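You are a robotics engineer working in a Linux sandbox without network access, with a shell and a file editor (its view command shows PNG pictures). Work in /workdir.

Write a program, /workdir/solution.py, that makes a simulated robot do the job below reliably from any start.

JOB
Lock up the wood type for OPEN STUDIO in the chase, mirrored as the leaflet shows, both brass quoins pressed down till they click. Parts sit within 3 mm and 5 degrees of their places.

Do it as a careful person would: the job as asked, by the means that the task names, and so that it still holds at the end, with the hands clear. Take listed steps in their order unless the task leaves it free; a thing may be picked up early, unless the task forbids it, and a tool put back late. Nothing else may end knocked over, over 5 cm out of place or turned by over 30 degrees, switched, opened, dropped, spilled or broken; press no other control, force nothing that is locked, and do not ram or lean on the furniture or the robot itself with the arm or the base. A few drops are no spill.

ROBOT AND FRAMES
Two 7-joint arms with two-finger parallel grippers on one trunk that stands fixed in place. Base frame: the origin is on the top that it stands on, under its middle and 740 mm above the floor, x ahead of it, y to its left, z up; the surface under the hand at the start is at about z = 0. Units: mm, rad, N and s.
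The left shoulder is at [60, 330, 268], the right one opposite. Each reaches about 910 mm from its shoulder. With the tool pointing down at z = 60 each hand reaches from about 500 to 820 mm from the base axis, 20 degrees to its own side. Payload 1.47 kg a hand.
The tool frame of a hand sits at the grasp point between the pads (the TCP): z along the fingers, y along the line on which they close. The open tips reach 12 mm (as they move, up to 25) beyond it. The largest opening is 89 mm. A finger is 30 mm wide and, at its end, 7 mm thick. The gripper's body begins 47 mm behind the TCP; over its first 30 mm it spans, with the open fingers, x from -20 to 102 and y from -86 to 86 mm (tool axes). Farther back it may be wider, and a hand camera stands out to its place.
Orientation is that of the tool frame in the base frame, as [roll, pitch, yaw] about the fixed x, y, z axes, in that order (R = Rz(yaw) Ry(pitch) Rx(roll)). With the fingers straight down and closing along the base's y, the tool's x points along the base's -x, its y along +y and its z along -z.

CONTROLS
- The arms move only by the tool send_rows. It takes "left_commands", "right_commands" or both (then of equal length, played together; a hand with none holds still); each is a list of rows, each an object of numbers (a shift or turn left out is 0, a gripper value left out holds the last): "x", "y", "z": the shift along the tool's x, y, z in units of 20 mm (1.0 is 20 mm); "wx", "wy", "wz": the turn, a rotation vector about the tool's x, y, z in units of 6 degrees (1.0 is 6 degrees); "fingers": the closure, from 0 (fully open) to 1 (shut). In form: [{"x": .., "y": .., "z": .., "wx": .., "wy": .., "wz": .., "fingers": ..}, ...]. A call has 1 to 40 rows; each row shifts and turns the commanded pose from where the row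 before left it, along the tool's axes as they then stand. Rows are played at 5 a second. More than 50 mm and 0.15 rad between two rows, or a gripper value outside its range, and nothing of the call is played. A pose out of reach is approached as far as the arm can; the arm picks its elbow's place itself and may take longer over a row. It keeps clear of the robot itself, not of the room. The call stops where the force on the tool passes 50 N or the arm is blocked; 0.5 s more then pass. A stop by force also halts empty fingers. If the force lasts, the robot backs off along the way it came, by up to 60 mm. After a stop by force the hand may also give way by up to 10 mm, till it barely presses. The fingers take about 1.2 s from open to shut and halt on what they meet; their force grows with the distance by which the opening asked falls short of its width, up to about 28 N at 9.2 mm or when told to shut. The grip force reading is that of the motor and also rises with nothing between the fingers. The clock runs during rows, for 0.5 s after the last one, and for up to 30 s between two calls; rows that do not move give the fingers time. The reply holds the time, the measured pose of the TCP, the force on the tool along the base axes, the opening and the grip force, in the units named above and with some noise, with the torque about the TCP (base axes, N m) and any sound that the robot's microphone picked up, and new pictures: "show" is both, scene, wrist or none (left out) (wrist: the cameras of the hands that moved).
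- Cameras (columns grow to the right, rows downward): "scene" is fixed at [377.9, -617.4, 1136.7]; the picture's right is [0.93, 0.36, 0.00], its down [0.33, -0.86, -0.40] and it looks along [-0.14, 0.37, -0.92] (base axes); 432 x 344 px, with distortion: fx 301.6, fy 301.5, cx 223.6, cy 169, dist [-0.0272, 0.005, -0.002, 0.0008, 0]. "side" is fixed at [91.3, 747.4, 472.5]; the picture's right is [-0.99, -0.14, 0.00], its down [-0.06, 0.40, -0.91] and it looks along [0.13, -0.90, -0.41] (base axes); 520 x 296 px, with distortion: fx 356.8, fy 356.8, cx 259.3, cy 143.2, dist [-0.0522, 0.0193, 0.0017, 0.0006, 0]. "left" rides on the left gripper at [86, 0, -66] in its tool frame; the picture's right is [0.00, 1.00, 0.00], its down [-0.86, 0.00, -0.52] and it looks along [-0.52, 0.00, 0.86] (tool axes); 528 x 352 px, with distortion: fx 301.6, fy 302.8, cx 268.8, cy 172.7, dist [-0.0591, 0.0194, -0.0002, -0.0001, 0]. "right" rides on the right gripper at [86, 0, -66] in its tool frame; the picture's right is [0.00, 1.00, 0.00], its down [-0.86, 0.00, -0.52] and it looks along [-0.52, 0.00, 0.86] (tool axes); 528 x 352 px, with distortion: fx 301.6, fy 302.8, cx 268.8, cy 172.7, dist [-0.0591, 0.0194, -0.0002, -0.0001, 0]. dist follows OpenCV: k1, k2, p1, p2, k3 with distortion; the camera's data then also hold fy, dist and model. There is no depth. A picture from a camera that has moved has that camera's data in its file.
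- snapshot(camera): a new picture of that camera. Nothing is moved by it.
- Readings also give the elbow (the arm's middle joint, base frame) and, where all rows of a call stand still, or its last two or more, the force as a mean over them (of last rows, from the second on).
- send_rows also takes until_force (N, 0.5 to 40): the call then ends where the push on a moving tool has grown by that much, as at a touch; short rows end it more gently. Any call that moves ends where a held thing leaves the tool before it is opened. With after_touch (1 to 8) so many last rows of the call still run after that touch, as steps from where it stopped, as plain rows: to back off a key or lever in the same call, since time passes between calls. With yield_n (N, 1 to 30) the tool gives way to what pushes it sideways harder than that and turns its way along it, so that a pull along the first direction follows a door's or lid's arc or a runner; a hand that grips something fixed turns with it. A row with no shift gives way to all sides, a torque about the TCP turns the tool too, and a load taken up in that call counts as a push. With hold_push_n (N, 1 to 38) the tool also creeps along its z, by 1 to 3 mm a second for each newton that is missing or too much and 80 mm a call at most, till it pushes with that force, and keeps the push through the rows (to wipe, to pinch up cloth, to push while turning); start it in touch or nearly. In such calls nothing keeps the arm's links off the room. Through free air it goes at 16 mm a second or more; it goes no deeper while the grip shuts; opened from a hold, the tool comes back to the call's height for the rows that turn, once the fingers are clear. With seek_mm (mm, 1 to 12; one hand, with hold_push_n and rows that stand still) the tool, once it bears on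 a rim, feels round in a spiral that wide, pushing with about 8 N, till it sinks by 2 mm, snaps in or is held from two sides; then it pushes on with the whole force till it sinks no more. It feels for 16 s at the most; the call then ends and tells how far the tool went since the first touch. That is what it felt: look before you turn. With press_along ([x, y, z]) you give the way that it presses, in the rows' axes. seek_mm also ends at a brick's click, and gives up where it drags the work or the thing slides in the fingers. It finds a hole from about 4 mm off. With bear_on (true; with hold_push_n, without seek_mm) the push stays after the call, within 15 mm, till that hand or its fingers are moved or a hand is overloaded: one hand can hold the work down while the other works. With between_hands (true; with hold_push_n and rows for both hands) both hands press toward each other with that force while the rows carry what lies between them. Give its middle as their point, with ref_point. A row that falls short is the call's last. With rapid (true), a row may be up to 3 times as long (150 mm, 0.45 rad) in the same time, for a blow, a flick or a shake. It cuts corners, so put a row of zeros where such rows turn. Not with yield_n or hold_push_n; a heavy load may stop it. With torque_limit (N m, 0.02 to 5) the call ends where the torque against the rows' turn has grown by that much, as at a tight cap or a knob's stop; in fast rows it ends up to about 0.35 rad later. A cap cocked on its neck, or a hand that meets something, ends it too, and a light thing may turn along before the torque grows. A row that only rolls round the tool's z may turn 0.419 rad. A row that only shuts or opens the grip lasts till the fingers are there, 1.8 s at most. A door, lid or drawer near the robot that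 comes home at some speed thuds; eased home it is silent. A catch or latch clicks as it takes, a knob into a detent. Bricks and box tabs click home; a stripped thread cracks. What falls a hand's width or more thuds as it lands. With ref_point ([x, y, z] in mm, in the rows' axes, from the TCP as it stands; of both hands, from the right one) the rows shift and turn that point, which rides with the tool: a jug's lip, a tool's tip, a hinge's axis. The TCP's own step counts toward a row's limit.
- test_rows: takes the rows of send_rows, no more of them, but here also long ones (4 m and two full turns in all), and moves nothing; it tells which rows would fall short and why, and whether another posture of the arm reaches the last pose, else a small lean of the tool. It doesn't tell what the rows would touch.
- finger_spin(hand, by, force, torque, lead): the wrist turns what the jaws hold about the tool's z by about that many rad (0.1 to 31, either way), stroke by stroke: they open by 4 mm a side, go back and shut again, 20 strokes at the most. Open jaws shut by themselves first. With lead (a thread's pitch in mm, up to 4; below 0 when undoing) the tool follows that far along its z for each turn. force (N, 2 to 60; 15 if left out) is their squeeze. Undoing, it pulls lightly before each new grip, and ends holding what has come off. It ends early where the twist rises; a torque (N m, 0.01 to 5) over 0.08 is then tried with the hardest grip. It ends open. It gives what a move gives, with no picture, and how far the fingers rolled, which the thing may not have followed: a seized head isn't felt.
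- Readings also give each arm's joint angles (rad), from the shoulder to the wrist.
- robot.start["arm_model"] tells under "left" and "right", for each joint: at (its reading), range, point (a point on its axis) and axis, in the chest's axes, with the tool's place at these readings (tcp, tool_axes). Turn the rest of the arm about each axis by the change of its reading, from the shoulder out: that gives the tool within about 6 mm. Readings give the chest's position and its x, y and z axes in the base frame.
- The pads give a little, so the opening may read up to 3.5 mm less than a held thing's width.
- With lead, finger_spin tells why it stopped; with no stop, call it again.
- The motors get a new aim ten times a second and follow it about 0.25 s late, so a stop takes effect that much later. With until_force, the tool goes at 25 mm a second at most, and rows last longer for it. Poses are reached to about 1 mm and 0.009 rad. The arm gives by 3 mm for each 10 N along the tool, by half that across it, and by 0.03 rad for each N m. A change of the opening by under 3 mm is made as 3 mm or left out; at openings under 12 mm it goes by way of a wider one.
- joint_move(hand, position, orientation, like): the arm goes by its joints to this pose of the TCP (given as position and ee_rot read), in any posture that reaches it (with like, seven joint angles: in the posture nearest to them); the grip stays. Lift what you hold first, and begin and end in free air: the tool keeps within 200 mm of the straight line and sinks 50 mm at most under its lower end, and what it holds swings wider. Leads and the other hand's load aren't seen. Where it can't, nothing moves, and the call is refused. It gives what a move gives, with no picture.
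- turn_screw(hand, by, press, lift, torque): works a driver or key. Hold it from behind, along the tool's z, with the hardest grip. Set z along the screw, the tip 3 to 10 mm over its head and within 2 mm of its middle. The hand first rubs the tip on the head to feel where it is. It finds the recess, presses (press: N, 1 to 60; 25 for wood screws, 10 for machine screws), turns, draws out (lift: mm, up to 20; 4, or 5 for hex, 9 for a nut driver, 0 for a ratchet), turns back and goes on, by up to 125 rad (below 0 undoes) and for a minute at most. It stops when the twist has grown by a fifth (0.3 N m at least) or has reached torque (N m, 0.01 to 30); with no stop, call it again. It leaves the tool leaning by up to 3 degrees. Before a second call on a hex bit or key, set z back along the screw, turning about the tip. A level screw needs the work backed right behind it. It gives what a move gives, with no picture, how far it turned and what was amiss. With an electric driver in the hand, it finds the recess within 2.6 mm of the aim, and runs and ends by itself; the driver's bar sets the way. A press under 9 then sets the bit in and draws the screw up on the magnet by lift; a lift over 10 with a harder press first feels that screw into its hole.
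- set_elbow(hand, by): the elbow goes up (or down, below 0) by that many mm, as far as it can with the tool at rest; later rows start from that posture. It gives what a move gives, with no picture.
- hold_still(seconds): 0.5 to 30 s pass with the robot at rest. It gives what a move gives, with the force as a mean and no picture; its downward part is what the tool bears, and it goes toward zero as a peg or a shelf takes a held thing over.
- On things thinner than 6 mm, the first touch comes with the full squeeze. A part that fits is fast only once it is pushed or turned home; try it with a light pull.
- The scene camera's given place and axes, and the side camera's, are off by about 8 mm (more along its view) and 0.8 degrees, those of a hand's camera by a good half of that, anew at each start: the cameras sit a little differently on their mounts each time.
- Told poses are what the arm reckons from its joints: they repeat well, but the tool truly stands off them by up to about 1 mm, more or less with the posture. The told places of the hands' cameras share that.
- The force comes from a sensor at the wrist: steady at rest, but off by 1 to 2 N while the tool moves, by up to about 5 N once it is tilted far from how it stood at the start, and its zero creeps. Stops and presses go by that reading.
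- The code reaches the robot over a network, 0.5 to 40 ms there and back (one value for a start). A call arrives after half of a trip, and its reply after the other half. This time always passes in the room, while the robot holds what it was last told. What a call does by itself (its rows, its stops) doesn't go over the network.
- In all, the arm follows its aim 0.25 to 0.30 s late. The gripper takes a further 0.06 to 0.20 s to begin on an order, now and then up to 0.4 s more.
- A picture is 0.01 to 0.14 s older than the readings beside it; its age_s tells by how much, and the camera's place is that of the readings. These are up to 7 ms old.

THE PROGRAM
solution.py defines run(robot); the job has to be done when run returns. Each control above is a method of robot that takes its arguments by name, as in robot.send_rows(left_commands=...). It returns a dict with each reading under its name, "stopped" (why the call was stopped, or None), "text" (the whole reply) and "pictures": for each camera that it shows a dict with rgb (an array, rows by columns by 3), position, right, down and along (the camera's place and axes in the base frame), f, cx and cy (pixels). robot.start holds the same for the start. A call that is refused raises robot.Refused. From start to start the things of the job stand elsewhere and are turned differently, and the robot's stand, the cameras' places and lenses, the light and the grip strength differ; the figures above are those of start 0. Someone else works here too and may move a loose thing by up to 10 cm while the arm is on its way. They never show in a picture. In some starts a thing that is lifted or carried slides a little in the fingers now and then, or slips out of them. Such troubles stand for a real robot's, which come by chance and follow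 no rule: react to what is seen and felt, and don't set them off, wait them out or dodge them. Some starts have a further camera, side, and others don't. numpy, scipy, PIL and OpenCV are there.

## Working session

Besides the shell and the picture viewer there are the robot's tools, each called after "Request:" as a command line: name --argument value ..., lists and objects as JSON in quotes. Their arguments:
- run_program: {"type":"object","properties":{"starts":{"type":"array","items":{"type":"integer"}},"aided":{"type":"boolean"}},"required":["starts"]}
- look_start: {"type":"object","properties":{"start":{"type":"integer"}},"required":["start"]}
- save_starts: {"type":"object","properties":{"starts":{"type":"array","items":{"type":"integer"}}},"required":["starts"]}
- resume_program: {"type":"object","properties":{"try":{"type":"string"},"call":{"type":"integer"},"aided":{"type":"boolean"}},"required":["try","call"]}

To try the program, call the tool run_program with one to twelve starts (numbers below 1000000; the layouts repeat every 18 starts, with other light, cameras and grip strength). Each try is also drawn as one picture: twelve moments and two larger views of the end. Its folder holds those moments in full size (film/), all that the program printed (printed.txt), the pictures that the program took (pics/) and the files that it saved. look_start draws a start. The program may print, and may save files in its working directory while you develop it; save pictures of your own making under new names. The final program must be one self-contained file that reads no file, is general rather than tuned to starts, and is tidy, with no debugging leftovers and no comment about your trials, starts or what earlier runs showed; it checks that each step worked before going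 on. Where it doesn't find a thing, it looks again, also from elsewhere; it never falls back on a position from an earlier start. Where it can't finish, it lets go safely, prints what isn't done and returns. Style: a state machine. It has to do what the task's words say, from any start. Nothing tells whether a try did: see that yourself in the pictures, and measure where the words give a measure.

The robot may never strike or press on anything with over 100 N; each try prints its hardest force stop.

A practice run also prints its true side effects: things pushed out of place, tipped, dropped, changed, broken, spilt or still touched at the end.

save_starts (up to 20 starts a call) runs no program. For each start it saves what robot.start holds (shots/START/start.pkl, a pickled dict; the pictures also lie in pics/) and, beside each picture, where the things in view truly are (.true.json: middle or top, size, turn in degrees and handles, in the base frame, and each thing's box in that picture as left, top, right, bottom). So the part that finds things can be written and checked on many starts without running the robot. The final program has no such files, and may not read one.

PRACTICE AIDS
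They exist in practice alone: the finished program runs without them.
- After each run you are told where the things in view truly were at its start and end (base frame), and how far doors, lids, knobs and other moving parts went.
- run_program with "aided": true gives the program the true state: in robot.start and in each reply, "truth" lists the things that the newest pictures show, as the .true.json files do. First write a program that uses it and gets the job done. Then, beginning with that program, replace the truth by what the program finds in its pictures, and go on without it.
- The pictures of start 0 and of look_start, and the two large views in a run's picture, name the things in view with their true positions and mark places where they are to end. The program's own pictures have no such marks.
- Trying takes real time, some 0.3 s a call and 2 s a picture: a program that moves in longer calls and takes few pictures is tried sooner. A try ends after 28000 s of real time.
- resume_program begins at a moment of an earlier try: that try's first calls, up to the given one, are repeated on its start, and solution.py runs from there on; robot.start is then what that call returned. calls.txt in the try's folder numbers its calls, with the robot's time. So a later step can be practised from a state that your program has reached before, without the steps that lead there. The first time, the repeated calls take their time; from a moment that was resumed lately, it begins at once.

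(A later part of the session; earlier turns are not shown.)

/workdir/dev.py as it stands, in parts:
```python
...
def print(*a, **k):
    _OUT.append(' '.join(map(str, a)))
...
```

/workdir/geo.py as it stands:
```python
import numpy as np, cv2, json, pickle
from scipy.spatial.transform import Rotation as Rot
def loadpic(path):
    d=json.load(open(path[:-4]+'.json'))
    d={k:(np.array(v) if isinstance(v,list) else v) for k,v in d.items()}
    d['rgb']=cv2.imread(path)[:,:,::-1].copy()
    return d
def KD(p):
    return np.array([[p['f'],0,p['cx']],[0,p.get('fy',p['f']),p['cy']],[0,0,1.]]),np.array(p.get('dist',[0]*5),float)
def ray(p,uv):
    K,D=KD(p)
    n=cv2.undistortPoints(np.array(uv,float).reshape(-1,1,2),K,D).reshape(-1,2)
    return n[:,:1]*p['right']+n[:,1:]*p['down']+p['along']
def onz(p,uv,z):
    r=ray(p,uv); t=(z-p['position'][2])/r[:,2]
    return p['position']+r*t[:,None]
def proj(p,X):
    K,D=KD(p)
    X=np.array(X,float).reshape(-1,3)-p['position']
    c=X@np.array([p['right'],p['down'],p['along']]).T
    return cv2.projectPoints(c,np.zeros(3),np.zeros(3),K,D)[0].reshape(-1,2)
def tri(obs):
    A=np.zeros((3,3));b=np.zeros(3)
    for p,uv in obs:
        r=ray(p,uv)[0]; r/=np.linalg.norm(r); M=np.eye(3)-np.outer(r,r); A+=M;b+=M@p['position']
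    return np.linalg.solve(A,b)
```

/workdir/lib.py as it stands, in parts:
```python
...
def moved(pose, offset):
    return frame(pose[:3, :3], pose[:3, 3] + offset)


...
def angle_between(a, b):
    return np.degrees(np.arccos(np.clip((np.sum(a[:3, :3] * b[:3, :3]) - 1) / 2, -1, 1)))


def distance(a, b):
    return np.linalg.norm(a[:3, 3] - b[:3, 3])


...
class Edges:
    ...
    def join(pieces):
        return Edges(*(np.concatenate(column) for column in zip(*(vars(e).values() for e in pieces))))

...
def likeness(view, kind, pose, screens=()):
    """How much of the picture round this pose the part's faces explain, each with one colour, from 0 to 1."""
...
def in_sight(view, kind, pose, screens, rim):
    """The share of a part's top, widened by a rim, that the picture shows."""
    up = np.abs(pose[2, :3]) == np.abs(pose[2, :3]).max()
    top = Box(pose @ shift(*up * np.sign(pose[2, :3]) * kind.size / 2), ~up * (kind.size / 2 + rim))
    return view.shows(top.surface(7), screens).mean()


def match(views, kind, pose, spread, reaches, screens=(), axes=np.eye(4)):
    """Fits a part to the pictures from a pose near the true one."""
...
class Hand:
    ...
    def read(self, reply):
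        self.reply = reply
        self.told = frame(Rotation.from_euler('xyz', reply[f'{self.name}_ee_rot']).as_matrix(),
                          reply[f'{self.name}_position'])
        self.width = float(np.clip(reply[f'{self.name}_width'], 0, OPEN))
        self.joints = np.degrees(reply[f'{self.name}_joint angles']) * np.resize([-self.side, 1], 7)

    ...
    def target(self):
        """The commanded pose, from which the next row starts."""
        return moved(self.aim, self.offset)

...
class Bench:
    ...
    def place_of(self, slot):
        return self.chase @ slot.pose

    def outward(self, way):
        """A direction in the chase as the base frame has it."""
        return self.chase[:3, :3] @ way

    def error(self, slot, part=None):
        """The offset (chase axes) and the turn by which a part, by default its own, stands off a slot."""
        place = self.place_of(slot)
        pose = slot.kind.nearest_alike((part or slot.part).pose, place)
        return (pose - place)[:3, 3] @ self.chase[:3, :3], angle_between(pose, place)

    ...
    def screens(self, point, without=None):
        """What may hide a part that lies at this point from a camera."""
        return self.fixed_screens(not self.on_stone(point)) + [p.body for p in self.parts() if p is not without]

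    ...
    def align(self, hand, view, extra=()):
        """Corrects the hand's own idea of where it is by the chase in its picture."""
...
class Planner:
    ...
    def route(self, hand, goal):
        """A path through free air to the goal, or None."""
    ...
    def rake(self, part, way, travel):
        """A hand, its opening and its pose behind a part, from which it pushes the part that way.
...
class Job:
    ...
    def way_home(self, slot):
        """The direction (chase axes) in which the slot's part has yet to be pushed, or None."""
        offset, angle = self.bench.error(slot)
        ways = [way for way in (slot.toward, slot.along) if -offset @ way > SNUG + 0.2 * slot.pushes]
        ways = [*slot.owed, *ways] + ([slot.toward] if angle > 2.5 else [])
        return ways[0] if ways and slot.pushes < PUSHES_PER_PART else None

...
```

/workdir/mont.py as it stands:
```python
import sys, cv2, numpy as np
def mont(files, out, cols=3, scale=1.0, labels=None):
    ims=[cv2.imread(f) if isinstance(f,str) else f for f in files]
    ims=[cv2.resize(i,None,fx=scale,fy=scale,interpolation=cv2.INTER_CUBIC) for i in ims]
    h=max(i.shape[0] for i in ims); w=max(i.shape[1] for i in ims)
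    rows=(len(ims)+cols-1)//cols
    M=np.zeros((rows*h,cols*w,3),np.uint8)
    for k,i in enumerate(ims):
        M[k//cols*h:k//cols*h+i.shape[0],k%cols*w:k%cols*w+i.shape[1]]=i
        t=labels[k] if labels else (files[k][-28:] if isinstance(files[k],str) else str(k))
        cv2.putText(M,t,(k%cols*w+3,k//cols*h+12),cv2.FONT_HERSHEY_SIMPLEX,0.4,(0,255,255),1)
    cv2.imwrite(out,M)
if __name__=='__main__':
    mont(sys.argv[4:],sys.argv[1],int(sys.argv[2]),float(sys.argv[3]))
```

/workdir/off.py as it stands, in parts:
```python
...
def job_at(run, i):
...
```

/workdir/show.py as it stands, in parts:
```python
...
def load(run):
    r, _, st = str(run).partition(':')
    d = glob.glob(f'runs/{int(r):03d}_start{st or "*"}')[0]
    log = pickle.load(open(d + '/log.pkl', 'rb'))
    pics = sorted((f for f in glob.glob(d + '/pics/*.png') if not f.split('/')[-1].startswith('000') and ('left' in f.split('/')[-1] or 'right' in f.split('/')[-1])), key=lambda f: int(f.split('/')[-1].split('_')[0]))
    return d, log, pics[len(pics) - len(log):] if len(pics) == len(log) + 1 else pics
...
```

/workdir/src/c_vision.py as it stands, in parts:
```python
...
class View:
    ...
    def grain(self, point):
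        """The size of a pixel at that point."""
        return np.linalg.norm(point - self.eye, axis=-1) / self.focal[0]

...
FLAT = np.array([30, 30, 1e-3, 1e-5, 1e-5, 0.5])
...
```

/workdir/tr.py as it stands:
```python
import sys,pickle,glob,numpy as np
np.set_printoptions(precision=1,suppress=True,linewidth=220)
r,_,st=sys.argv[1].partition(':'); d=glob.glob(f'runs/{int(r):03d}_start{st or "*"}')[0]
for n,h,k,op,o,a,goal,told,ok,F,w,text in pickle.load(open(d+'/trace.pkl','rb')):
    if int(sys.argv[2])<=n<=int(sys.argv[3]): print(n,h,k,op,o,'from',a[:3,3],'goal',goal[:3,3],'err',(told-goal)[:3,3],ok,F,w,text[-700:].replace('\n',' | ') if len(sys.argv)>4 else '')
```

View /workdir/v/show.png

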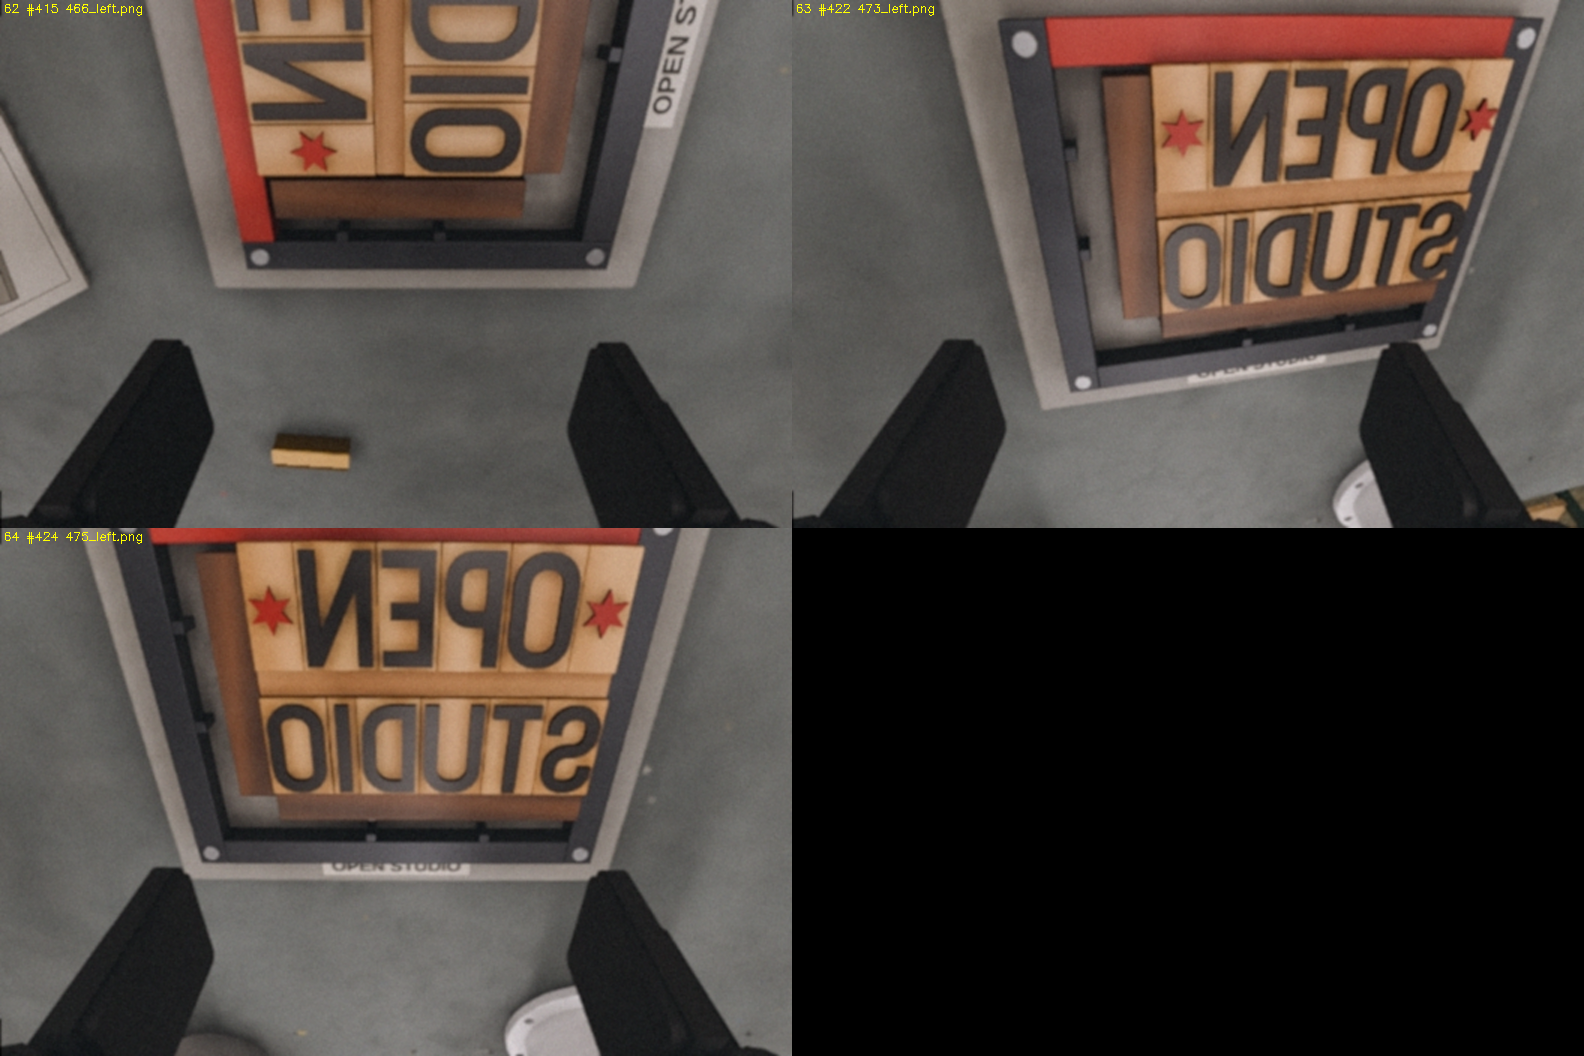

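```bash
cd /workdir && cat > t30.py <<'P'
import pickle,glob,re,numpy as np
np.set_printoptions(precision=1,suppress=True,linewidth=220)
T=pickle.load(open('runs/020_start40/trace.pkl','rb'))
for e in T:
    if e[0] in (316,324,325):
        t=e[-1]; print(e[0],re.findall(r'left_(?:joint angles|ee_rot|moment|grasp_force): [^\n]*',t), t[:300].replace('\n','|') if e[0]==325 else '')
res={}
for d in sorted(glob.glob('runs/020_start*'))+['runs/019_start2']:
    T=pickle.load(open(d+'/trace.pkl','rb')); marks=[(int(m[1]),m[2],m[3]) for m in re.finditer(r'^#(\d+) t=\d+ (\w+) (.*) \[',open(d+'/out.txt').read(),re.M)]
    for i,(n,h,k,op,o,a,goal,told,ok,F,w,text) in enumerate(T):
        st=[m for m in marks if m[0]<n][-1]
        if st[1]=='PUSH_HOME' and o.get('until_force')==4 and T[i+1][4].get('until_force')!=4:
            way=(goal-a)[:3,3]; way/=np.linalg.norm(way); shut=w<10
            short=(goal-told)[:3,3]@way-(7 if shut else 5)
            kind=st[2] if 'bar' in st[2] or 'reglet' in st[2] else 'block'
            res.setdefault((kind,bool(shut),'x' if abs(way[0])>.5 else 'y'),[]).append((short,told[2,3]))
for k,v in sorted(res.items()):
    v=np.array(v); print(k,len(v),'short',np.percentile(v[:,0],(0,5,50,95,100)),'z',np.percentile(v[:,1],(0,50,100)))
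P
python3 t30.py; python3 show.py 20:40 n311 n326 plain
```

```text
316 ['left_ee_rot: [-3.138, 0.0, 1.566]', 'left_moment: [0.08, 0.02, 0.06]', 'left_grasp_force: 26.6', 'left_joint angles: [-1.798, -0.134, 2.62, 2.487, 0.134, 0.545, 2.276]'] 
324 ['left_ee_rot: [-3.14, 0.0, 1.564]', 'left_moment: [0.03, 0.05, 0.01]', 'left_grasp_force: 0.1', 'left_joint angles: [-1.7, -0.075, 2.529, 2.524, 0.084, 0.56, 2.325]'] 
325 ['left_ee_rot: [3.14, 0.002, 1.566]', 'left_moment: [0.11, -0.03, 0.03]', 'left_grasp_force: 0.1', 'left_joint angles: [-1.691, -0.059, 2.525, 2.525, 0.063, 0.565, 2.346]'] clock: 591.2|left_position: [325.7, 41.3, 64.1]|left_ee_rot: [3.14, 0.002, 1.566]|left_contact_force: [-1.2, 0.9, 4.1]|left_moment: [0.11, -0.03, 0.03]|left_width: 4.3|left_grasp_force: 0.1|left_joint angles: [-1.691, -0.059, 2.525, 2.525, 0.063, 0.565, 2.346]|left_elbow: [97.0, 274.0, 558.0]|right_
('block', False, 'x') 52 short [-1.4 -1.2 -0.7 -0.2  0.1] z [43.8 47.6 58.6]
('block', False, 'y') 1 short [-1.1 -1.1 -1.1 -1.1 -1.1] z [51. 51. 51.]
('block', True, 'x') 111 short [-3.5 -3.2 -2.5 -0.7  4.3] z [59.2 60.7 61.8]
('long bar', False, 'x') 11 short [-2.9 -2.5 -1.4 -0.9 -0.9] z [52.2 52.5 60.2]
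('long bar', False, 'y') 12 short [-3.1 -2.6 -1.2 -0.6 -0.5] z [48.7 50.6 52.5]
('long bar', True, 'x') 1 short [-7.6 -7.6 -7.6 -7.6 -7.6] z [58.7 58.7 58.7]
('reglet', False, 'x') 13 short [-1.4 -1.4 -1.  -0.6 -0.6] z [43.8 44.4 50.1]
('short bar', False, 'y') 12 short [-2.4 -2.1 -1.7 -0.9 -0.8] z [52.1 53.3 59.5]
('short bar', True, 'x') 12 short [-3.1 -2.8 -0.6  4.   6.1] z [58.5 58.8 61.2]
```

View /workdir/v/show.png

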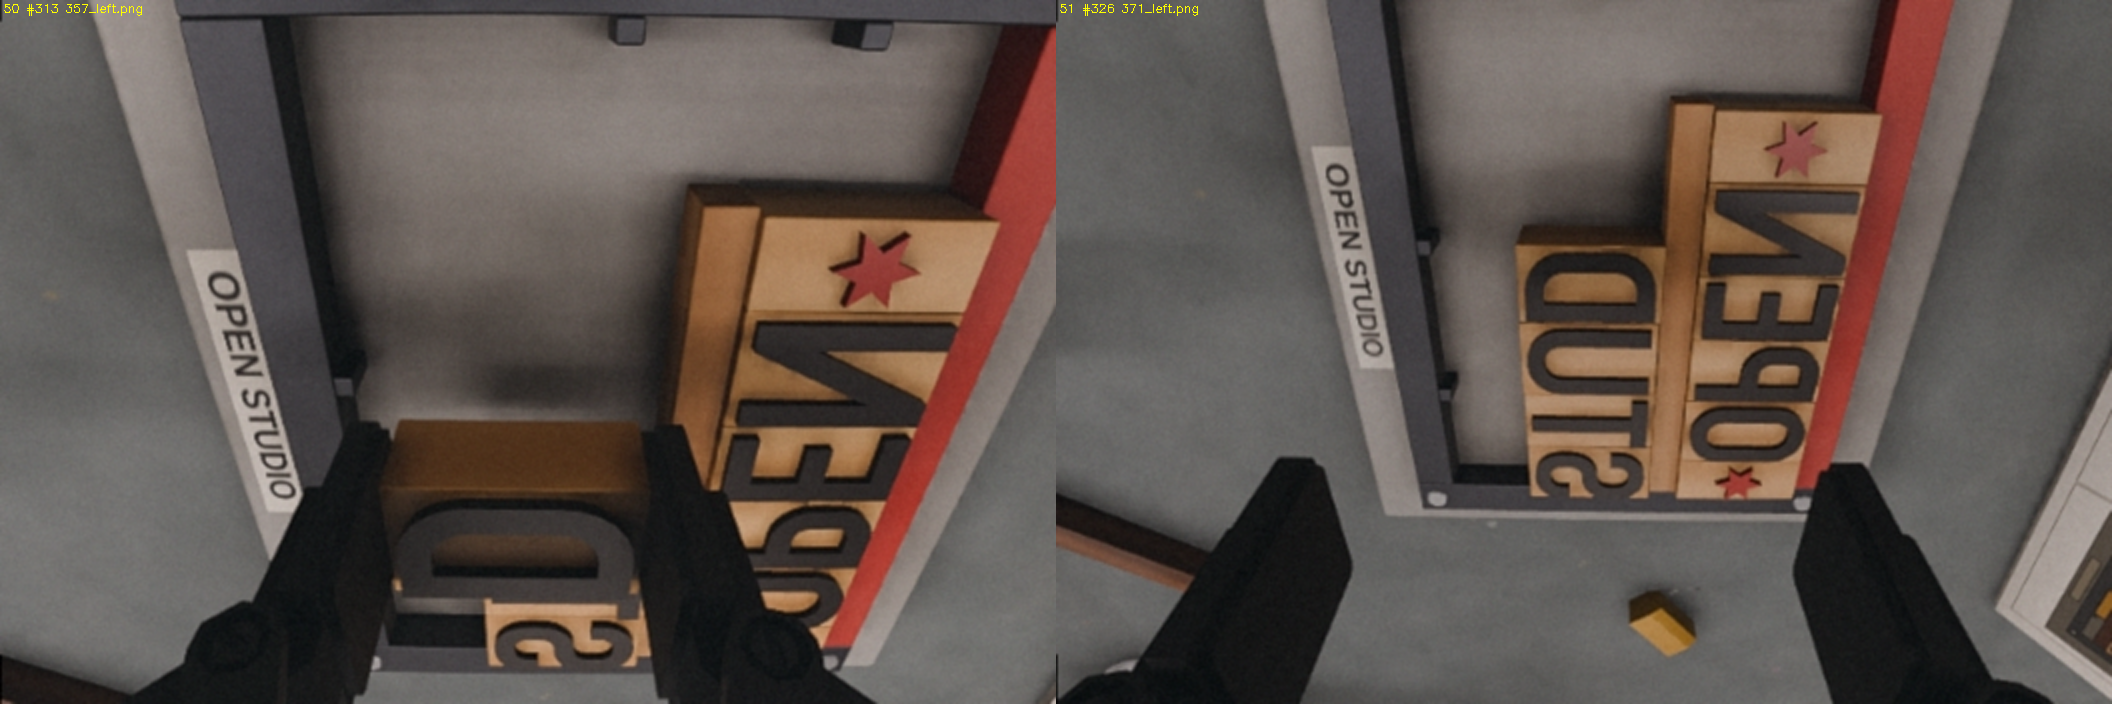

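```bash
cd /workdir && cat > t31.py <<'P'
import pickle,glob,re,numpy as np
np.set_printoptions(precision=1,suppress=True,linewidth=220)
R=[]
for d in sorted(glob.glob('runs/020_start*'))+['runs/019_start2']:
    T=pickle.load(open(d+'/trace.pkl','rb')); marks=[(int(m[1]),m[2],m[3]) for m in re.finditer(r'^#(\d+) t=\d+ (\w+) (.*) \[',open(d+'/out.txt').read(),re.M)]
    for i,(n,h,k,op,o,a,goal,told,ok,F,w,text) in enumerate(T):
        st=[m for m in marks if m[0]<n][-1]
        if st[1]=='PUSH_HOME' and o.get('until_force')==4 and T[i+1][4].get('until_force')!=4 and w<10:
            way=(goal-a)[:3,3]; way/=np.linalg.norm(way)
            short=(goal-told)[:3,3]@way-7
            R.append((st[2],d[-7:],n,h,told[2,3],short,np.dot(F,way),F[2],w,told[2,3]-goal[2,3]))
for r in sorted(R,key=lambda r:r[4]):
    if 'bar' in r[0] or r[5]>-1: print(*r[:4],np.array(r[4:]))
B=np.array([r[4:] for r in R if 'bar' not in r[0]])
for lo in np.arange(59,62,.4):
    s=B[(B[:,0]>=lo)&(B[:,0]<lo+.4)]
    if len(s): print(round(lo,1),len(s),np.median(s,0),s[:,1].min().round(1),s[:,1].max().round(1))
for nm in 'star O P E N S T U D I'.split():
    s=np.array([r[4:] for r in R if r[0]==nm]); print(nm,len(s),np.median(s,0) if len(s) else '')
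P
python3 t31.py
```

```text
short bar start35 449 left [58.5 -3.1 -2.2 -1.   4.1 -0.5]
short bar start28 453 left [58.6  0.3 -1.7  0.1  3.6 -0.4]
short bar _start2 427 left [58.6 -1.8 -2.   0.4  4.1 -0.4]
short bar start30 405 left [58.7 -0.8 -1.5  0.5  4.  -0.3]
long bar start31 408 right [58.7 -7.6 -2.4 -0.6  4.7 -0.3]
short bar start33 405 left [58.7 -2.6 -2.3  0.3  4.4 -0.3]
short bar start23 395 right [58.8 -1.8 -2.  -0.7  3.2 -0.2]
short bar start32 459 left [58.9 -2.3 -1.7  0.   4.  -0.1]
short bar start31 432 left [59.   1.  -1.3  0.1  3.9 -0. ]
short bar start34 438 left [59.   1.1 -1.4  0.1  4.1 -0. ]
short bar start29 413 left [59.4  6.1  0.2  0.4  4.   0.4]
short bar start40 423 left [59.4  2.2 -1.2  0.2  3.6  0.4]
N start28 180 left [60.2  1.2 -1.7  0.5  4.   0.2]
O start23 76 left [60.4 -0.3 -2.5  1.2  3.7  0.4]
P start33 106 right [60.5  1.4 -1.4  0.7  4.4  0.5]
P start28 133 left [60.6  1.  -1.9  1.   3.6  0.6]
P start30 96 left [60.6 -1.  -1.8  1.   3.1  0.6]
O start31 65 left [60.8  4.3  0.2  0.6  4.7  0.8]
short bar start43 409 right [61.2 -0.4 -0.8  3.   3.9  2.2]
S start40 254 left [61.5 -0.4 -2.3  1.   4.   0.5]
59.0 1 [59.2 -2.1 -2.5  0.1  3.1 -0.8] -2.1 -2.1
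59.4 1 [59.7 -2.9 -1.3  0.3  3.6 -0.3] -2.9 -2.9
59.8 1 [59.8 -2.6 -1.6  0.2  4.1 -0.2] -2.6 -2.6
60.2 31 [60.4 -2.3 -2.   0.7  4.3  0.2] -3.5 1.4
60.6 50 [60.7 -2.5 -2.1  0.3  4.1 -0.2] -3.4 4.3
61.0 24 [61.2 -2.7 -2.1  0.2  4.3  0.2] -3.2 -2.1
61.4 2 [61.5 -1.8 -2.1  0.8  4.4  0.5] -3.1 -0.4
61.8 1 [61.8 -3.  -1.8 -0.5  3.9  0.8] -3.0 -3.0
star 17 [60.7 -2.8 -2.1  0.2  4.1 -0.2]
O 22 [60.7 -2.5 -2.   0.4  4.2  0.2]
P 14 [60.6 -2.3 -2.2  0.8  4.1  0.4]
E 9 [60.7 -2.3 -1.9  0.7  4.   0.3]
N 3 [60.2 -2.  -2.   0.7  4.8  0.2]
S 12 [60.8 -2.6 -2.3  0.2  4.2 -0.3]
T 9 [60.9 -2.6 -2.2  0.1  4.1 -0.1]
U 8 [60.7 -2.6 -2.   0.4  4.5 -0.1]
D 10 [60.8 -2.4 -1.9  0.6  4.3 -0.3]
I 7 [60.8 -2.4 -2.   0.1  3.2 -0.2]
```

```bash
cd /workdir && sed -n '/PUSH_HOME long bar/,/APPROACH short bar/p' runs/020_start31/out.txt | cut -c1-170; python3 tr.py 20:42 276 283 | cut -c1-200; tail -n +275 runs/020_start42/calls.txt | head -10 | cut -c1-200; cat > t32.py <<'P'
from off import *
import lib, io, base64
src=open('solution.py').read()
ns={'__name__':'solution'}; exec(compile(src,'solution.py','exec'),ns)
def snap(run,n):
    d=load(run)[0]; S=pickle.load(open(d+'/snaps.pkl','rb')); k=max(m for m in S if m<=n)
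    u=ns['_U'](io.BytesIO(S[k])); u.spy=None; return u.load(),k
if __name__=='__main__':
    j,k=snap('20:42',290); print(k, j.slot.kind.name, j.hand.name)
    b=j.bench; slot=b.slots[9]; h=j.hands[1]; print(h.target[:3,3],h.joints)
    inward=j.way_home(slot); print(inward)
    slot.pushes=0; inward=j.way_home(slot)
    way, travel = b.outward(inward), max(0.0, -b.error(slot)[0] @ inward)
    hand,op,tool=j.planner.rake(slot.part,way,travel); print(hand.name,op,tool[:3,3])
    path=j.planner.route(hand,moved(tool,25*Z))
    print([(round(distance(a,c)),round(np.radians(angle_between(a,c)),3)) for a,c in zip([hand.target]+path,path)])
P
python3 t32.py
```

```text
#395 t=738 PUSH_HOME long bar [right]
    #401 send_rows right t=747.9 at [270.5, 153.3, 50.6] F [-0.5, 1.1, -0.4] w 88.9 stopped in row 13 (right hand): TOUCH  
  forme I(-0.0,-0.1,0.0|0.82) O(-0.0,-0.1,0.2|0.88) long bar(-0.0,-7.3,3.6|0.77) off [-0.2 -0.3  0. ]
#403 t=751 PUSH_HOME long bar [right]
  forme I(0.0,0.0,0.1|0.87) O(0.0,0.0,2.0|0.78) long bar(0.0,0.0,0.1|0.74) off [ 0.  -0.5  0. ]
#410 t=766 APPROACH short bar [right]
276 left 4 None {} from [287.8 158.8  52.2] goal [288.  159.1  79.8] err [-0.1  0.4  0.1] True [-0.2, -0.1, -0.3] 56.2 
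278 left 16 88.8 {} from [287.9 159.5  79.9] goal [210.1 701.5 200. ] err [ 1.9 -0.5  0.5] True [-0.1, -0.3, -0.3] 88.8 
282 left 1 None {} from [212.1 700.6 200.2] goal [212.1 700.6 200.2] err [0. 0. 0.] True [-0.3, -0.1, -0.4] 88.8 
283 right 1 None {} from [ 211.6 -699.6  200.1] goal [ 211.6 -699.6  200.1] err [-0.1  0.  -0.1] True [-0.3, 0.2, -0.4] 88.8 
275 517.2 s send_rows
276 519.0 s send_rows
277 519.0 s test_rows
278 523.6 s send_rows
279 525.9 s joint_move
280 526.0 s test_rows
281 526.8 s send_rows
282 527.5 s send_rows
283 527.9 s test_rows
284 528.6 s send_rows
289 U right
[ 211.5 -699.3  200.1] [-68.2 -11.6   0.6 134.1   0.   57.4 120.4]
[0. 1. 0.]
right 88.8 [300.9 161.8  52.5]
[(32, np.float64(0.134)), (29, np.float64(0.128)), (29, np.float64(0.134)), (26, np.float64(0.127)), (26, np.float64(0.134)), (23, np.float64(0.126)), (23, np.float64(0.134)), (20, np.float64(0.124)), (20, np.float64(0.131)), (20, np.float64(0.138)), (17, np.float64(0.124)), (20, np.float64(0.152)), (15, np.float64(0.112)), (17, np.float64(0.138)), (17, np.float64(0.141)), (15, np.float64(0.119)), (17, np.float64(0.143)), (15, np.float64(0.118)), (17, np.float64(0.139)), (17, np.float64(0.136)), (17, np.float64(0.131)), (17, np.float64(0.126)), (17, np.float64(0.121)), (20, np.float64(0.134)), (23, np.float64(0.144)), (20, np.float64(0.119)), (26, np.float64(0.144)), (23, np.float64(0.121)), (26, np.float64(0.129)), (29, np.float64(0.136)), (29, np.float64(0.129)), (32, np.float64(0.136)), (32, np.float64(0.13)), (32, np.float64(0.126)), (35, np.float64(0.133)), (35, np.float64(0.129)), (38, np.float64(0.136))]
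```

```bash
cd /workdir && cat src/c_vision.py | sed -n 60,166p; cat > t33.py <<'P'
from off import *
for run,n,idx in (('20:29','n414',14),('20:29','n421',14),('20:29','n423',14),('20:30','n412',14),('20:31','n402',13)):
    j,e,v=job_at(run,n); b=j.bench; b.align(j.hand,v); slot=b.slots[idx]; place=b.place_of(slot); sc=b.screens(slot.part.middle,slot.part)
    print(run,n,'grain',round(v.grain(place[:3,3]),2),'was',b.error(slot)[0])
    t=b.error(slot)[0]@slot.toward if n!='n421' else 0
    for a in (0,1,2,3,4,5,7):
        p=moved(place,b.outward(t*slot.toward-a*slot.along))
        f=match([v],slot.kind,p,FLAT,(2,1.4,1.5,1),sc)
        print('  ',a,'like %.3f'%likeness(v,slot.kind,p,sc),'fit',b.error(slot,f)[0],'%.3f'%f.score)
P
python3 t33.py
```

```text
        return seen

    def sample(self, pixels, image=None):
        pixels = pixels.astype(np.float32)
        return cv2.remap(self.rgb if image is None else image, pixels[..., 0], pixels[..., 1],
                         cv2.INTER_LINEAR, borderMode=cv2.BORDER_REPLICATE)

    def paint(self, image, rings, value, origin=0.0, scale=1):
        """Fills rings of 3-D points into an image that begins at the pixel `origin`."""
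        cv2.fillPoly(image, [np.int32(16 * ((self.project(ring) - origin + 0.5) * scale - 0.5)) for ring in rings],
                     value, shift=4)

    def paint_box(self, image, box, origin=0.0):
        points = box.surface(25) if box.half.max() > 100 else box.corners()
        points = points[(points - self.eye) @ self.pose[:3, 2] > 5]
        if len(points) > 2:
            hull = cv2.convexHull(np.float32(self.project(points)), returnPoints=False)
            self.paint(image, [points[hull[:, 0]]], 1, origin)

    def covered(self, boxes, border=0):
        """The pixels that the boxes and the view's own screens take up."""
        mask = np.zeros(self.size[::-1], np.uint8)
        for box in itertools.chain(self.screens, boxes):
            self.paint_box(mask, box)
        return cv2.dilate(mask, np.ones((2 * border + 1,) * 2, np.uint8)) > 0

    def visible_edges(self, edges, screens=()):
        """The edges in sight, and which of them are outlines rather than creases."""
        toward = unit(self.eye - edges.point)
        first, second = (edges.first * toward).sum(1), (edges.second * toward).sum(1)
        outline = (first > 0) != (second > 0)
        keep = outline | (edges.crease & (np.minimum(first, second) > 0.12))
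        keep[keep] = self.shows(edges.point[keep], screens)
        return edges.only(keep), outline[keep]

    def find_edges(self, edges, outline, reach):
        """For each edge point: its pixel, outward normal, the offset to the best edge found, and its strength."""
        pixel = self.project(edges.point)
        along = unit(self.project(edges.point + 0.5 * edges.tangent) - pixel)
        normal = along[:, ::-1] * (1, -1)
        outward = self.project(edges.point + unit(edges.first + edges.second)) - pixel
        normal *= np.where((normal * outward).sum(1) < 0, -1, 1)[:, None]
        steps = np.arange(-np.ceil(2 * reach) - 2, np.ceil(2 * reach) + 2.1, 0.5)
        line = pixel[:, None] + steps[:, None] * normal[:, None]
        profile = sum(self.sample(line + k * along[:, None]) for k in (-0.8, 0, 0.8)) / 3
        change = profile[:, 4:-2] - profile[:, 2:-4]
        inner, outer = profile[:, :-6], profile[:, 6:]
        grey = change.mean(2, keepdims=True)
        slope = np.sqrt(grey[..., 0] ** 2 + 3 * ((change - grey) ** 2).sum(2))
        level = 25 + 0.5 * (inner + outer).mean(2)
        sense = (np.log((inner + 8) / (outer + 8)) @ POLARITY[edges.style].transpose(0, 2, 1)).max(2)
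        gate = np.where(outline[:, None], np.clip(0.45 + 7 * sense, 0.1, 1), 0.8)
        strength = gate * np.tanh(np.maximum(slope - 1.2, 0) / level / 0.09)
        offsets = steps[3:-3]
        peak = (slope >= np.roll(slope, 1, 1)) & (slope > np.roll(slope, -1, 1))
        peak[:, [0, -1]] = False
        best = np.argmax(peak * strength * np.exp(-0.5 * (offsets / reach) ** 2), 1)
        row = np.arange(len(best))
        before, at, after = (slope[row, best + k] for k in (-1, 0, 1))
        fine = np.clip(0.25 * (after - before) / np.maximum(2 * at - before - after, 1e-3), -0.3, 0.3)
        return pixel, normal, offsets[best] + fine, (peak * strength)[row, best]


FLAT = np.array([30, 30, 1e-3, 1e-5, 1e-5, 0.5])
LOOSE = np.array([30, 30, 8, 0.01, 0.01, 0.5])
FREE = np.array([30, 30, 30, 0.5, 0.5, 0.5])
SAGGING = np.array([0.1, 0.7, 3, 0.01, 0.1, 0.01])
SLIDING = np.array([3, 0.7, 3, 0.01, 0.1, 0.01])


def fit_pose(views, edges, pose, spread, reaches=(3, 2, 1.5, 1, 1), screens=(), axes=np.eye(4), sieve=None):
    """Moves a model onto the edges in the pictures.

    `spread` says how far it may shift and turn (rad) along the given axes. Returns the pose, the
    share of its edges that the pictures bear out, and how many edge points were in sight.
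    """
    pivot = frame(axes[:3, :3], apply(pose, edges.point.mean(0)))
    start, total, support, count = inverse(pivot) @ pose, np.zeros(6), 0.0, 0
    for reach in reaches:
        placed = edges.placed(pose)
        rows, offsets, strengths, weights = [], [], [], []
        for view in views:
            seen, outline = view.visible_edges(placed.only(sieve(pose, view.eye)) if sieve else placed, screens)
            if not len(outline):
                continue
            pixel, normal, offset, strength = view.find_edges(seen, outline, reach)
            pull = np.stack([((view.project(seen.point + 0.2 * axis) - pixel) * normal).sum(1) / 0.2
                             for axis in pivot[:3, :3].T], 1)
            lever = (seen.point - pivot[:3, 3]) @ pivot[:3, :3] - total[:3]
            rows.append(np.c_[pull, np.cross(lever, pull)])
            offsets.append(offset)
            strengths.append(strength)
            weights.append(np.where(outline, 1.0, 0.5))
        count = sum(map(len, offsets))
        if count < 8:
            return pose, 0.0, count
        rows, offsets, strengths, weights = map(np.concatenate, (rows, offsets, strengths, weights))
        step = np.zeros(6)
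        for scale in (reach, 0.6 * reach, 0.4 * reach, 0.4 * reach):
            weight = weights * strengths / (1 + ((offsets - rows @ step) / scale) ** 2) / 0.8 ** 2
            step = np.linalg.solve(rows.T @ (rows * weight[:, None]) + np.diag(spread ** -2.0),
                                   rows.T @ (weight * offsets) - total / spread ** 2)
        total += step
        pose = pivot @ twist(total) @ start
        support = np.average(strengths * np.exp(-0.5 * ((offsets - rows @ step) / 0.8) ** 2), weights=weights)
    return pose, support, count

20:29 n414 grain 0.69 was [-2.8 -2.4  0. ]
   0 like 0.748 fit [-2.4 -1.  -0. ] 0.787
   1 like 0.815 fit [-2.4 -1.1 -0. ] 0.786
   2 like 0.845 fit [-2.4 -1.  -0. ] 0.784
   3 like 0.872 fit [-2.4 -3.  -0. ] 0.824
   4 like 0.871 fit [-2.4 -3.  -0. ] 0.825
   5 like 0.858 fit [-2.4 -3.  -0. ] 0.826
   7 like 0.817 fit [-2.4 -6.  -0. ] 0.777
20:29 n421 grain 0.67 was [ 0. -1. -0.]
   0 like 0.776 fit [ 1.2 -1.6  0. ] 0.759
   1 like 0.794 fit [ 1.2 -1.5  0. ] 0.758
   2 like 0.828 fit [ 1.2 -1.5  0. ] 0.761
   3 like 0.841 fit [ 1.2 -1.6  0. ] 0.758
   4 like 0.828 fit [ 1.2 -1.6  0. ] 0.757
   5 like 0.807 fit [ 1.2 -5.8 -0. ] 0.736
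   7 like 0.775 fit [ 1.2 -5.8 -0. ] 0.737
20:29 n423 grain 0.75 was [-0.  -1.5  0. ]
   0 like 0.746 fit [ 0.9 -0.3  0. ] 0.738
   1 like 0.781 fit [ 1.  -0.3  0. ] 0.738
   2 like 0.809 fit [ 0.9 -4.1 -0. ] 0.788
   3 like 0.816 fit [ 0.9 -4.2 -0. ] 0.787
   4 like 0.798 fit [ 0.9 -4.2 -0. ] 0.787
   5 like 0.784 fit [ 0.9 -4.2 -0. ] 0.786
   7 like 0.754 fit [ 0.9 -6.3 -0. ] 0.717
20:30 n412 grain 0.67 was [ 0.  0. -0.]
   0 like 0.823 fit [ 2.2  0.2 -0. ] 0.667
   1 like 0.821 fit [ 2.2  0.1 -0. ] 0.664
   2 like 0.815 fit [ 2.3  0.2 -0. ] 0.683
   3 like 0.807 fit [ 2.1  0.2 -0. ] 0.735
   4 like 0.788 fit [ 2.1 -6.6 -0. ] 0.617
   5 like 0.774 fit [ 2.2 -6.7 -0. ] 0.619
   7 like 0.755 fit [ 2.1 -6.7 -0. ] 0.617
20:31 n402 grain 0.68 was [-0.  -2.4  0. ]
   0 like 0.445 fit [ 0.7 -1.9 -0. ] 0.387
   1 like 0.441 fit [-0.9 -1.9 -0. ] 0.381
   2 like 0.427 fit [-1.9 -1.7  0. ] 0.366
   3 like 0.413 fit [-1.9 -1.7  0. ] 0.365
   4 like 0.407 fit [-1.9 -1.7  0. ] 0.368
   5 like 0.406 fit [-7.  -1.9  0. ] 0.341
   7 like 0.406 fit [-8.8 -2.   0. ] 0.346
```

```bash
cd /workdir && cat > t34.py <<'P'
from off import *
import re
for st in sys.argv[1:]:
    run='20:'+st; d,log,pics=load(run); out=open(d+'/out.txt').read()
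    marks=[(int(m[1]),m[2],m[3]) for m in re.finditer(r'^#(\d+) t=\d+ (\w+) (.*) \[',out,re.M)]
    txt=[]
    for i,e in enumerate(log):
        m=[m for m in marks if m[0]<e['n']][-1]
        if not(m[1]=='INSPECT' or m[1]=='PUSH_HOME' and ('bar' in m[2] or 'reglet' in m[2])): continue
        j,e,v=job_at(run,i); b=j.bench; b.align(j.hand,v); s=m[1][0]+':'
        for slot in b.slots:
            if slot.part is None or slot.kind.glyph or m[1]!='INSPECT' and slot.kind.name!=m[2]: continue
            place=b.place_of(slot); sc=b.screens(slot.part.middle,slot.part)
            L={(t,a):likeness(v,slot.kind,moved(place,-b.outward(t*slot.toward+a*slot.along)),sc) for t in (0,1.5,3,5,7) for a in (0,1.5,3,5,7)}
            k=max(L,key=L.get); vis=in_sight(v,slot.kind,place,sc,-2)
            s+=' '+''.join(w[0] for w in slot.kind.name.split())+(f'{k}+{L[k]-L[0,0]:.2f}/{L[k]:.2f}v{vis:.1f}' if max(k)>1.5 else '.')
        txt.append(s)
    print(st,' | '.join(txt),flush=True)
P
export OMP_NUM_THREADS=1; python3 t34.py 28 29 30 31 32 33 > v/a.txt & python3 t34.py 34 35 40 43 23 > v/b.txt; wait; cat v/a.txt v/b.txt
```

```text
28 P: r. | P: lb(3, 0)+0.34/0.85v1.0 | P: lb. | P: sb(5, 0)+0.43/0.88v1.0 | P: sb. | I: r(3, 7)+0.04/0.99v1.0 lb. sb. | I: r(1.5, 5)+0.02/0.86v0.9 lb. sb. lq(7, 5)+0.01/0.87v1.0 | I: r(7, 7)+0.04/0.99v1.0 lb. sb. lq. sq.
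29 P: r(0, 7)+0.00/0.00v1.0 | P: lb(3, 0)+0.13/0.86v1.0 | P: lb. | P: sb(3, 3)+0.25/0.86v1.0 | P: sb(0, 3)+0.06/0.84v1.0 | I: r(3, 3)+0.04/0.99v1.0 lb. sb(0, 3)+0.07/0.82v1.0 | I: r(0, 5)+0.01/0.92v0.9 lb. sb(0, 3)+0.09/0.86v1.0 lq. | I: r(7, 5)+0.04/0.99v1.0 lb. sb. lq(7, 0)+0.09/0.91v1.0 sq.
30 P: r. | P: lb(3, 0)+0.28/0.84v1.0 | P: lb. | P: sb(3, 1.5)+0.37/0.89v1.0 | P: sb. | I: r(5, 7)+0.03/0.99v1.0 lb. sb. | I: r(7, 3)+0.04/0.98v1.0 lb. sb. lq. | I: r(3, 7)+0.08/0.99v1.0 lb. sb. lq. sq(5, 1.5)+0.07/0.94v1.0
31 P: r. | P: lb(5, 0)+0.30/0.65v1.0 | P: lb. | P: sb. | P: sb. | I: r(5, 3)+0.06/0.99v1.0 lb. sb. | I: r(0, 3)+0.01/0.92v0.9 lb. sb. lq. | I: r(3, 7)+0.05/1.00v1.0 lb. sb. lq. sq.
32 P: r. | P: lb. | P: lb. | P: sb(0, 7)+0.00/0.00v1.0 | P: sb. | I: r(5, 7)+0.13/0.32v1.0 lb. sb(5, 5)+0.01/0.04v1.0 | I: r. lb. sb. lq. | I: r(1.5, 7)+0.00/0.00v1.0 lb. sb. lq. sq.
33 P: r. | P: lb(5, 0)+0.37/0.86v1.0 | P: lb. | P: sb(3, 1.5)+0.15/0.86v1.0 | P: sb. | I: r(3, 7)+0.04/0.99v1.0 lb. sb. | I: r(3, 7)+0.04/0.94v1.0 lb. sb. lq. | I: r(3, 5)+0.03/0.98v1.0 lb. sb. lq. sq(5, 3)+0.03/0.92v1.0
34 P: r. | P: lb. | P: lb. | P: sb(7, 7)+0.01/0.02v1.0 | P: sb. | I: r(3, 7)+0.06/0.31v1.0 lb. sb(7, 5)+0.02/0.07v1.0 | I: r. lb. sb. lq. | I: r(1.5, 7)+0.00/0.00v1.0 lb. sb. lq. sq.
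35 P: r. | P: lb(3, 0)+0.32/0.86v1.0 | P: lb. | P: sb(3, 1.5)+0.23/0.82v1.0 | P: sb. | I: r(7, 3)+0.04/0.99v1.0 lb. sb. | I: r(0, 7)+0.01/0.90v0.9 lb. sb. lq. | I: r(3, 7)+0.05/0.99v1.0 lb. sb. lq. sq.
40 P: r. | P: lb(3, 0)+0.44/0.85v1.0 | P: lb. | P: sb(3, 1.5)+0.31/0.77v1.0 | P: sb. | I: r(3, 3)+0.05/0.99v1.0 lb. sb. | I: r(3, 3)+0.05/0.93v0.9 lb. sb. lq. | I: r(3, 7)+0.05/0.98v1.0 lb. sb. lq. sq(5, 1.5)+0.03/0.94v1.0
43 P: r. | P: lb(5, 0)+0.60/0.84v1.0 | P: lb. | P: sb. | P: sb. | I: r(7, 3)+0.02/0.99v1.0 lb. sb. | I: r(3, 7)+0.02/0.96v1.0 lb. sb. lq. | I: r(3, 7)+0.07/0.99v1.0 lb. sb. lq(7, 0)+0.05/0.86v1.0 sq.
23 P: r. | P: lb. | P: lb. | P: sb(3, 3)+0.36/0.82v1.0 | P: sb(3, 0)+0.18/0.87v1.0 | P: sb. | I: r(3, 3)+0.02/0.99v1.0 lb. sb. | I: r(0, 7)+0.01/0.96v0.9 lb. sb. lq. | I: r(3, 5)+0.03/0.99v1.0 lb. sb. lq. sq.
```

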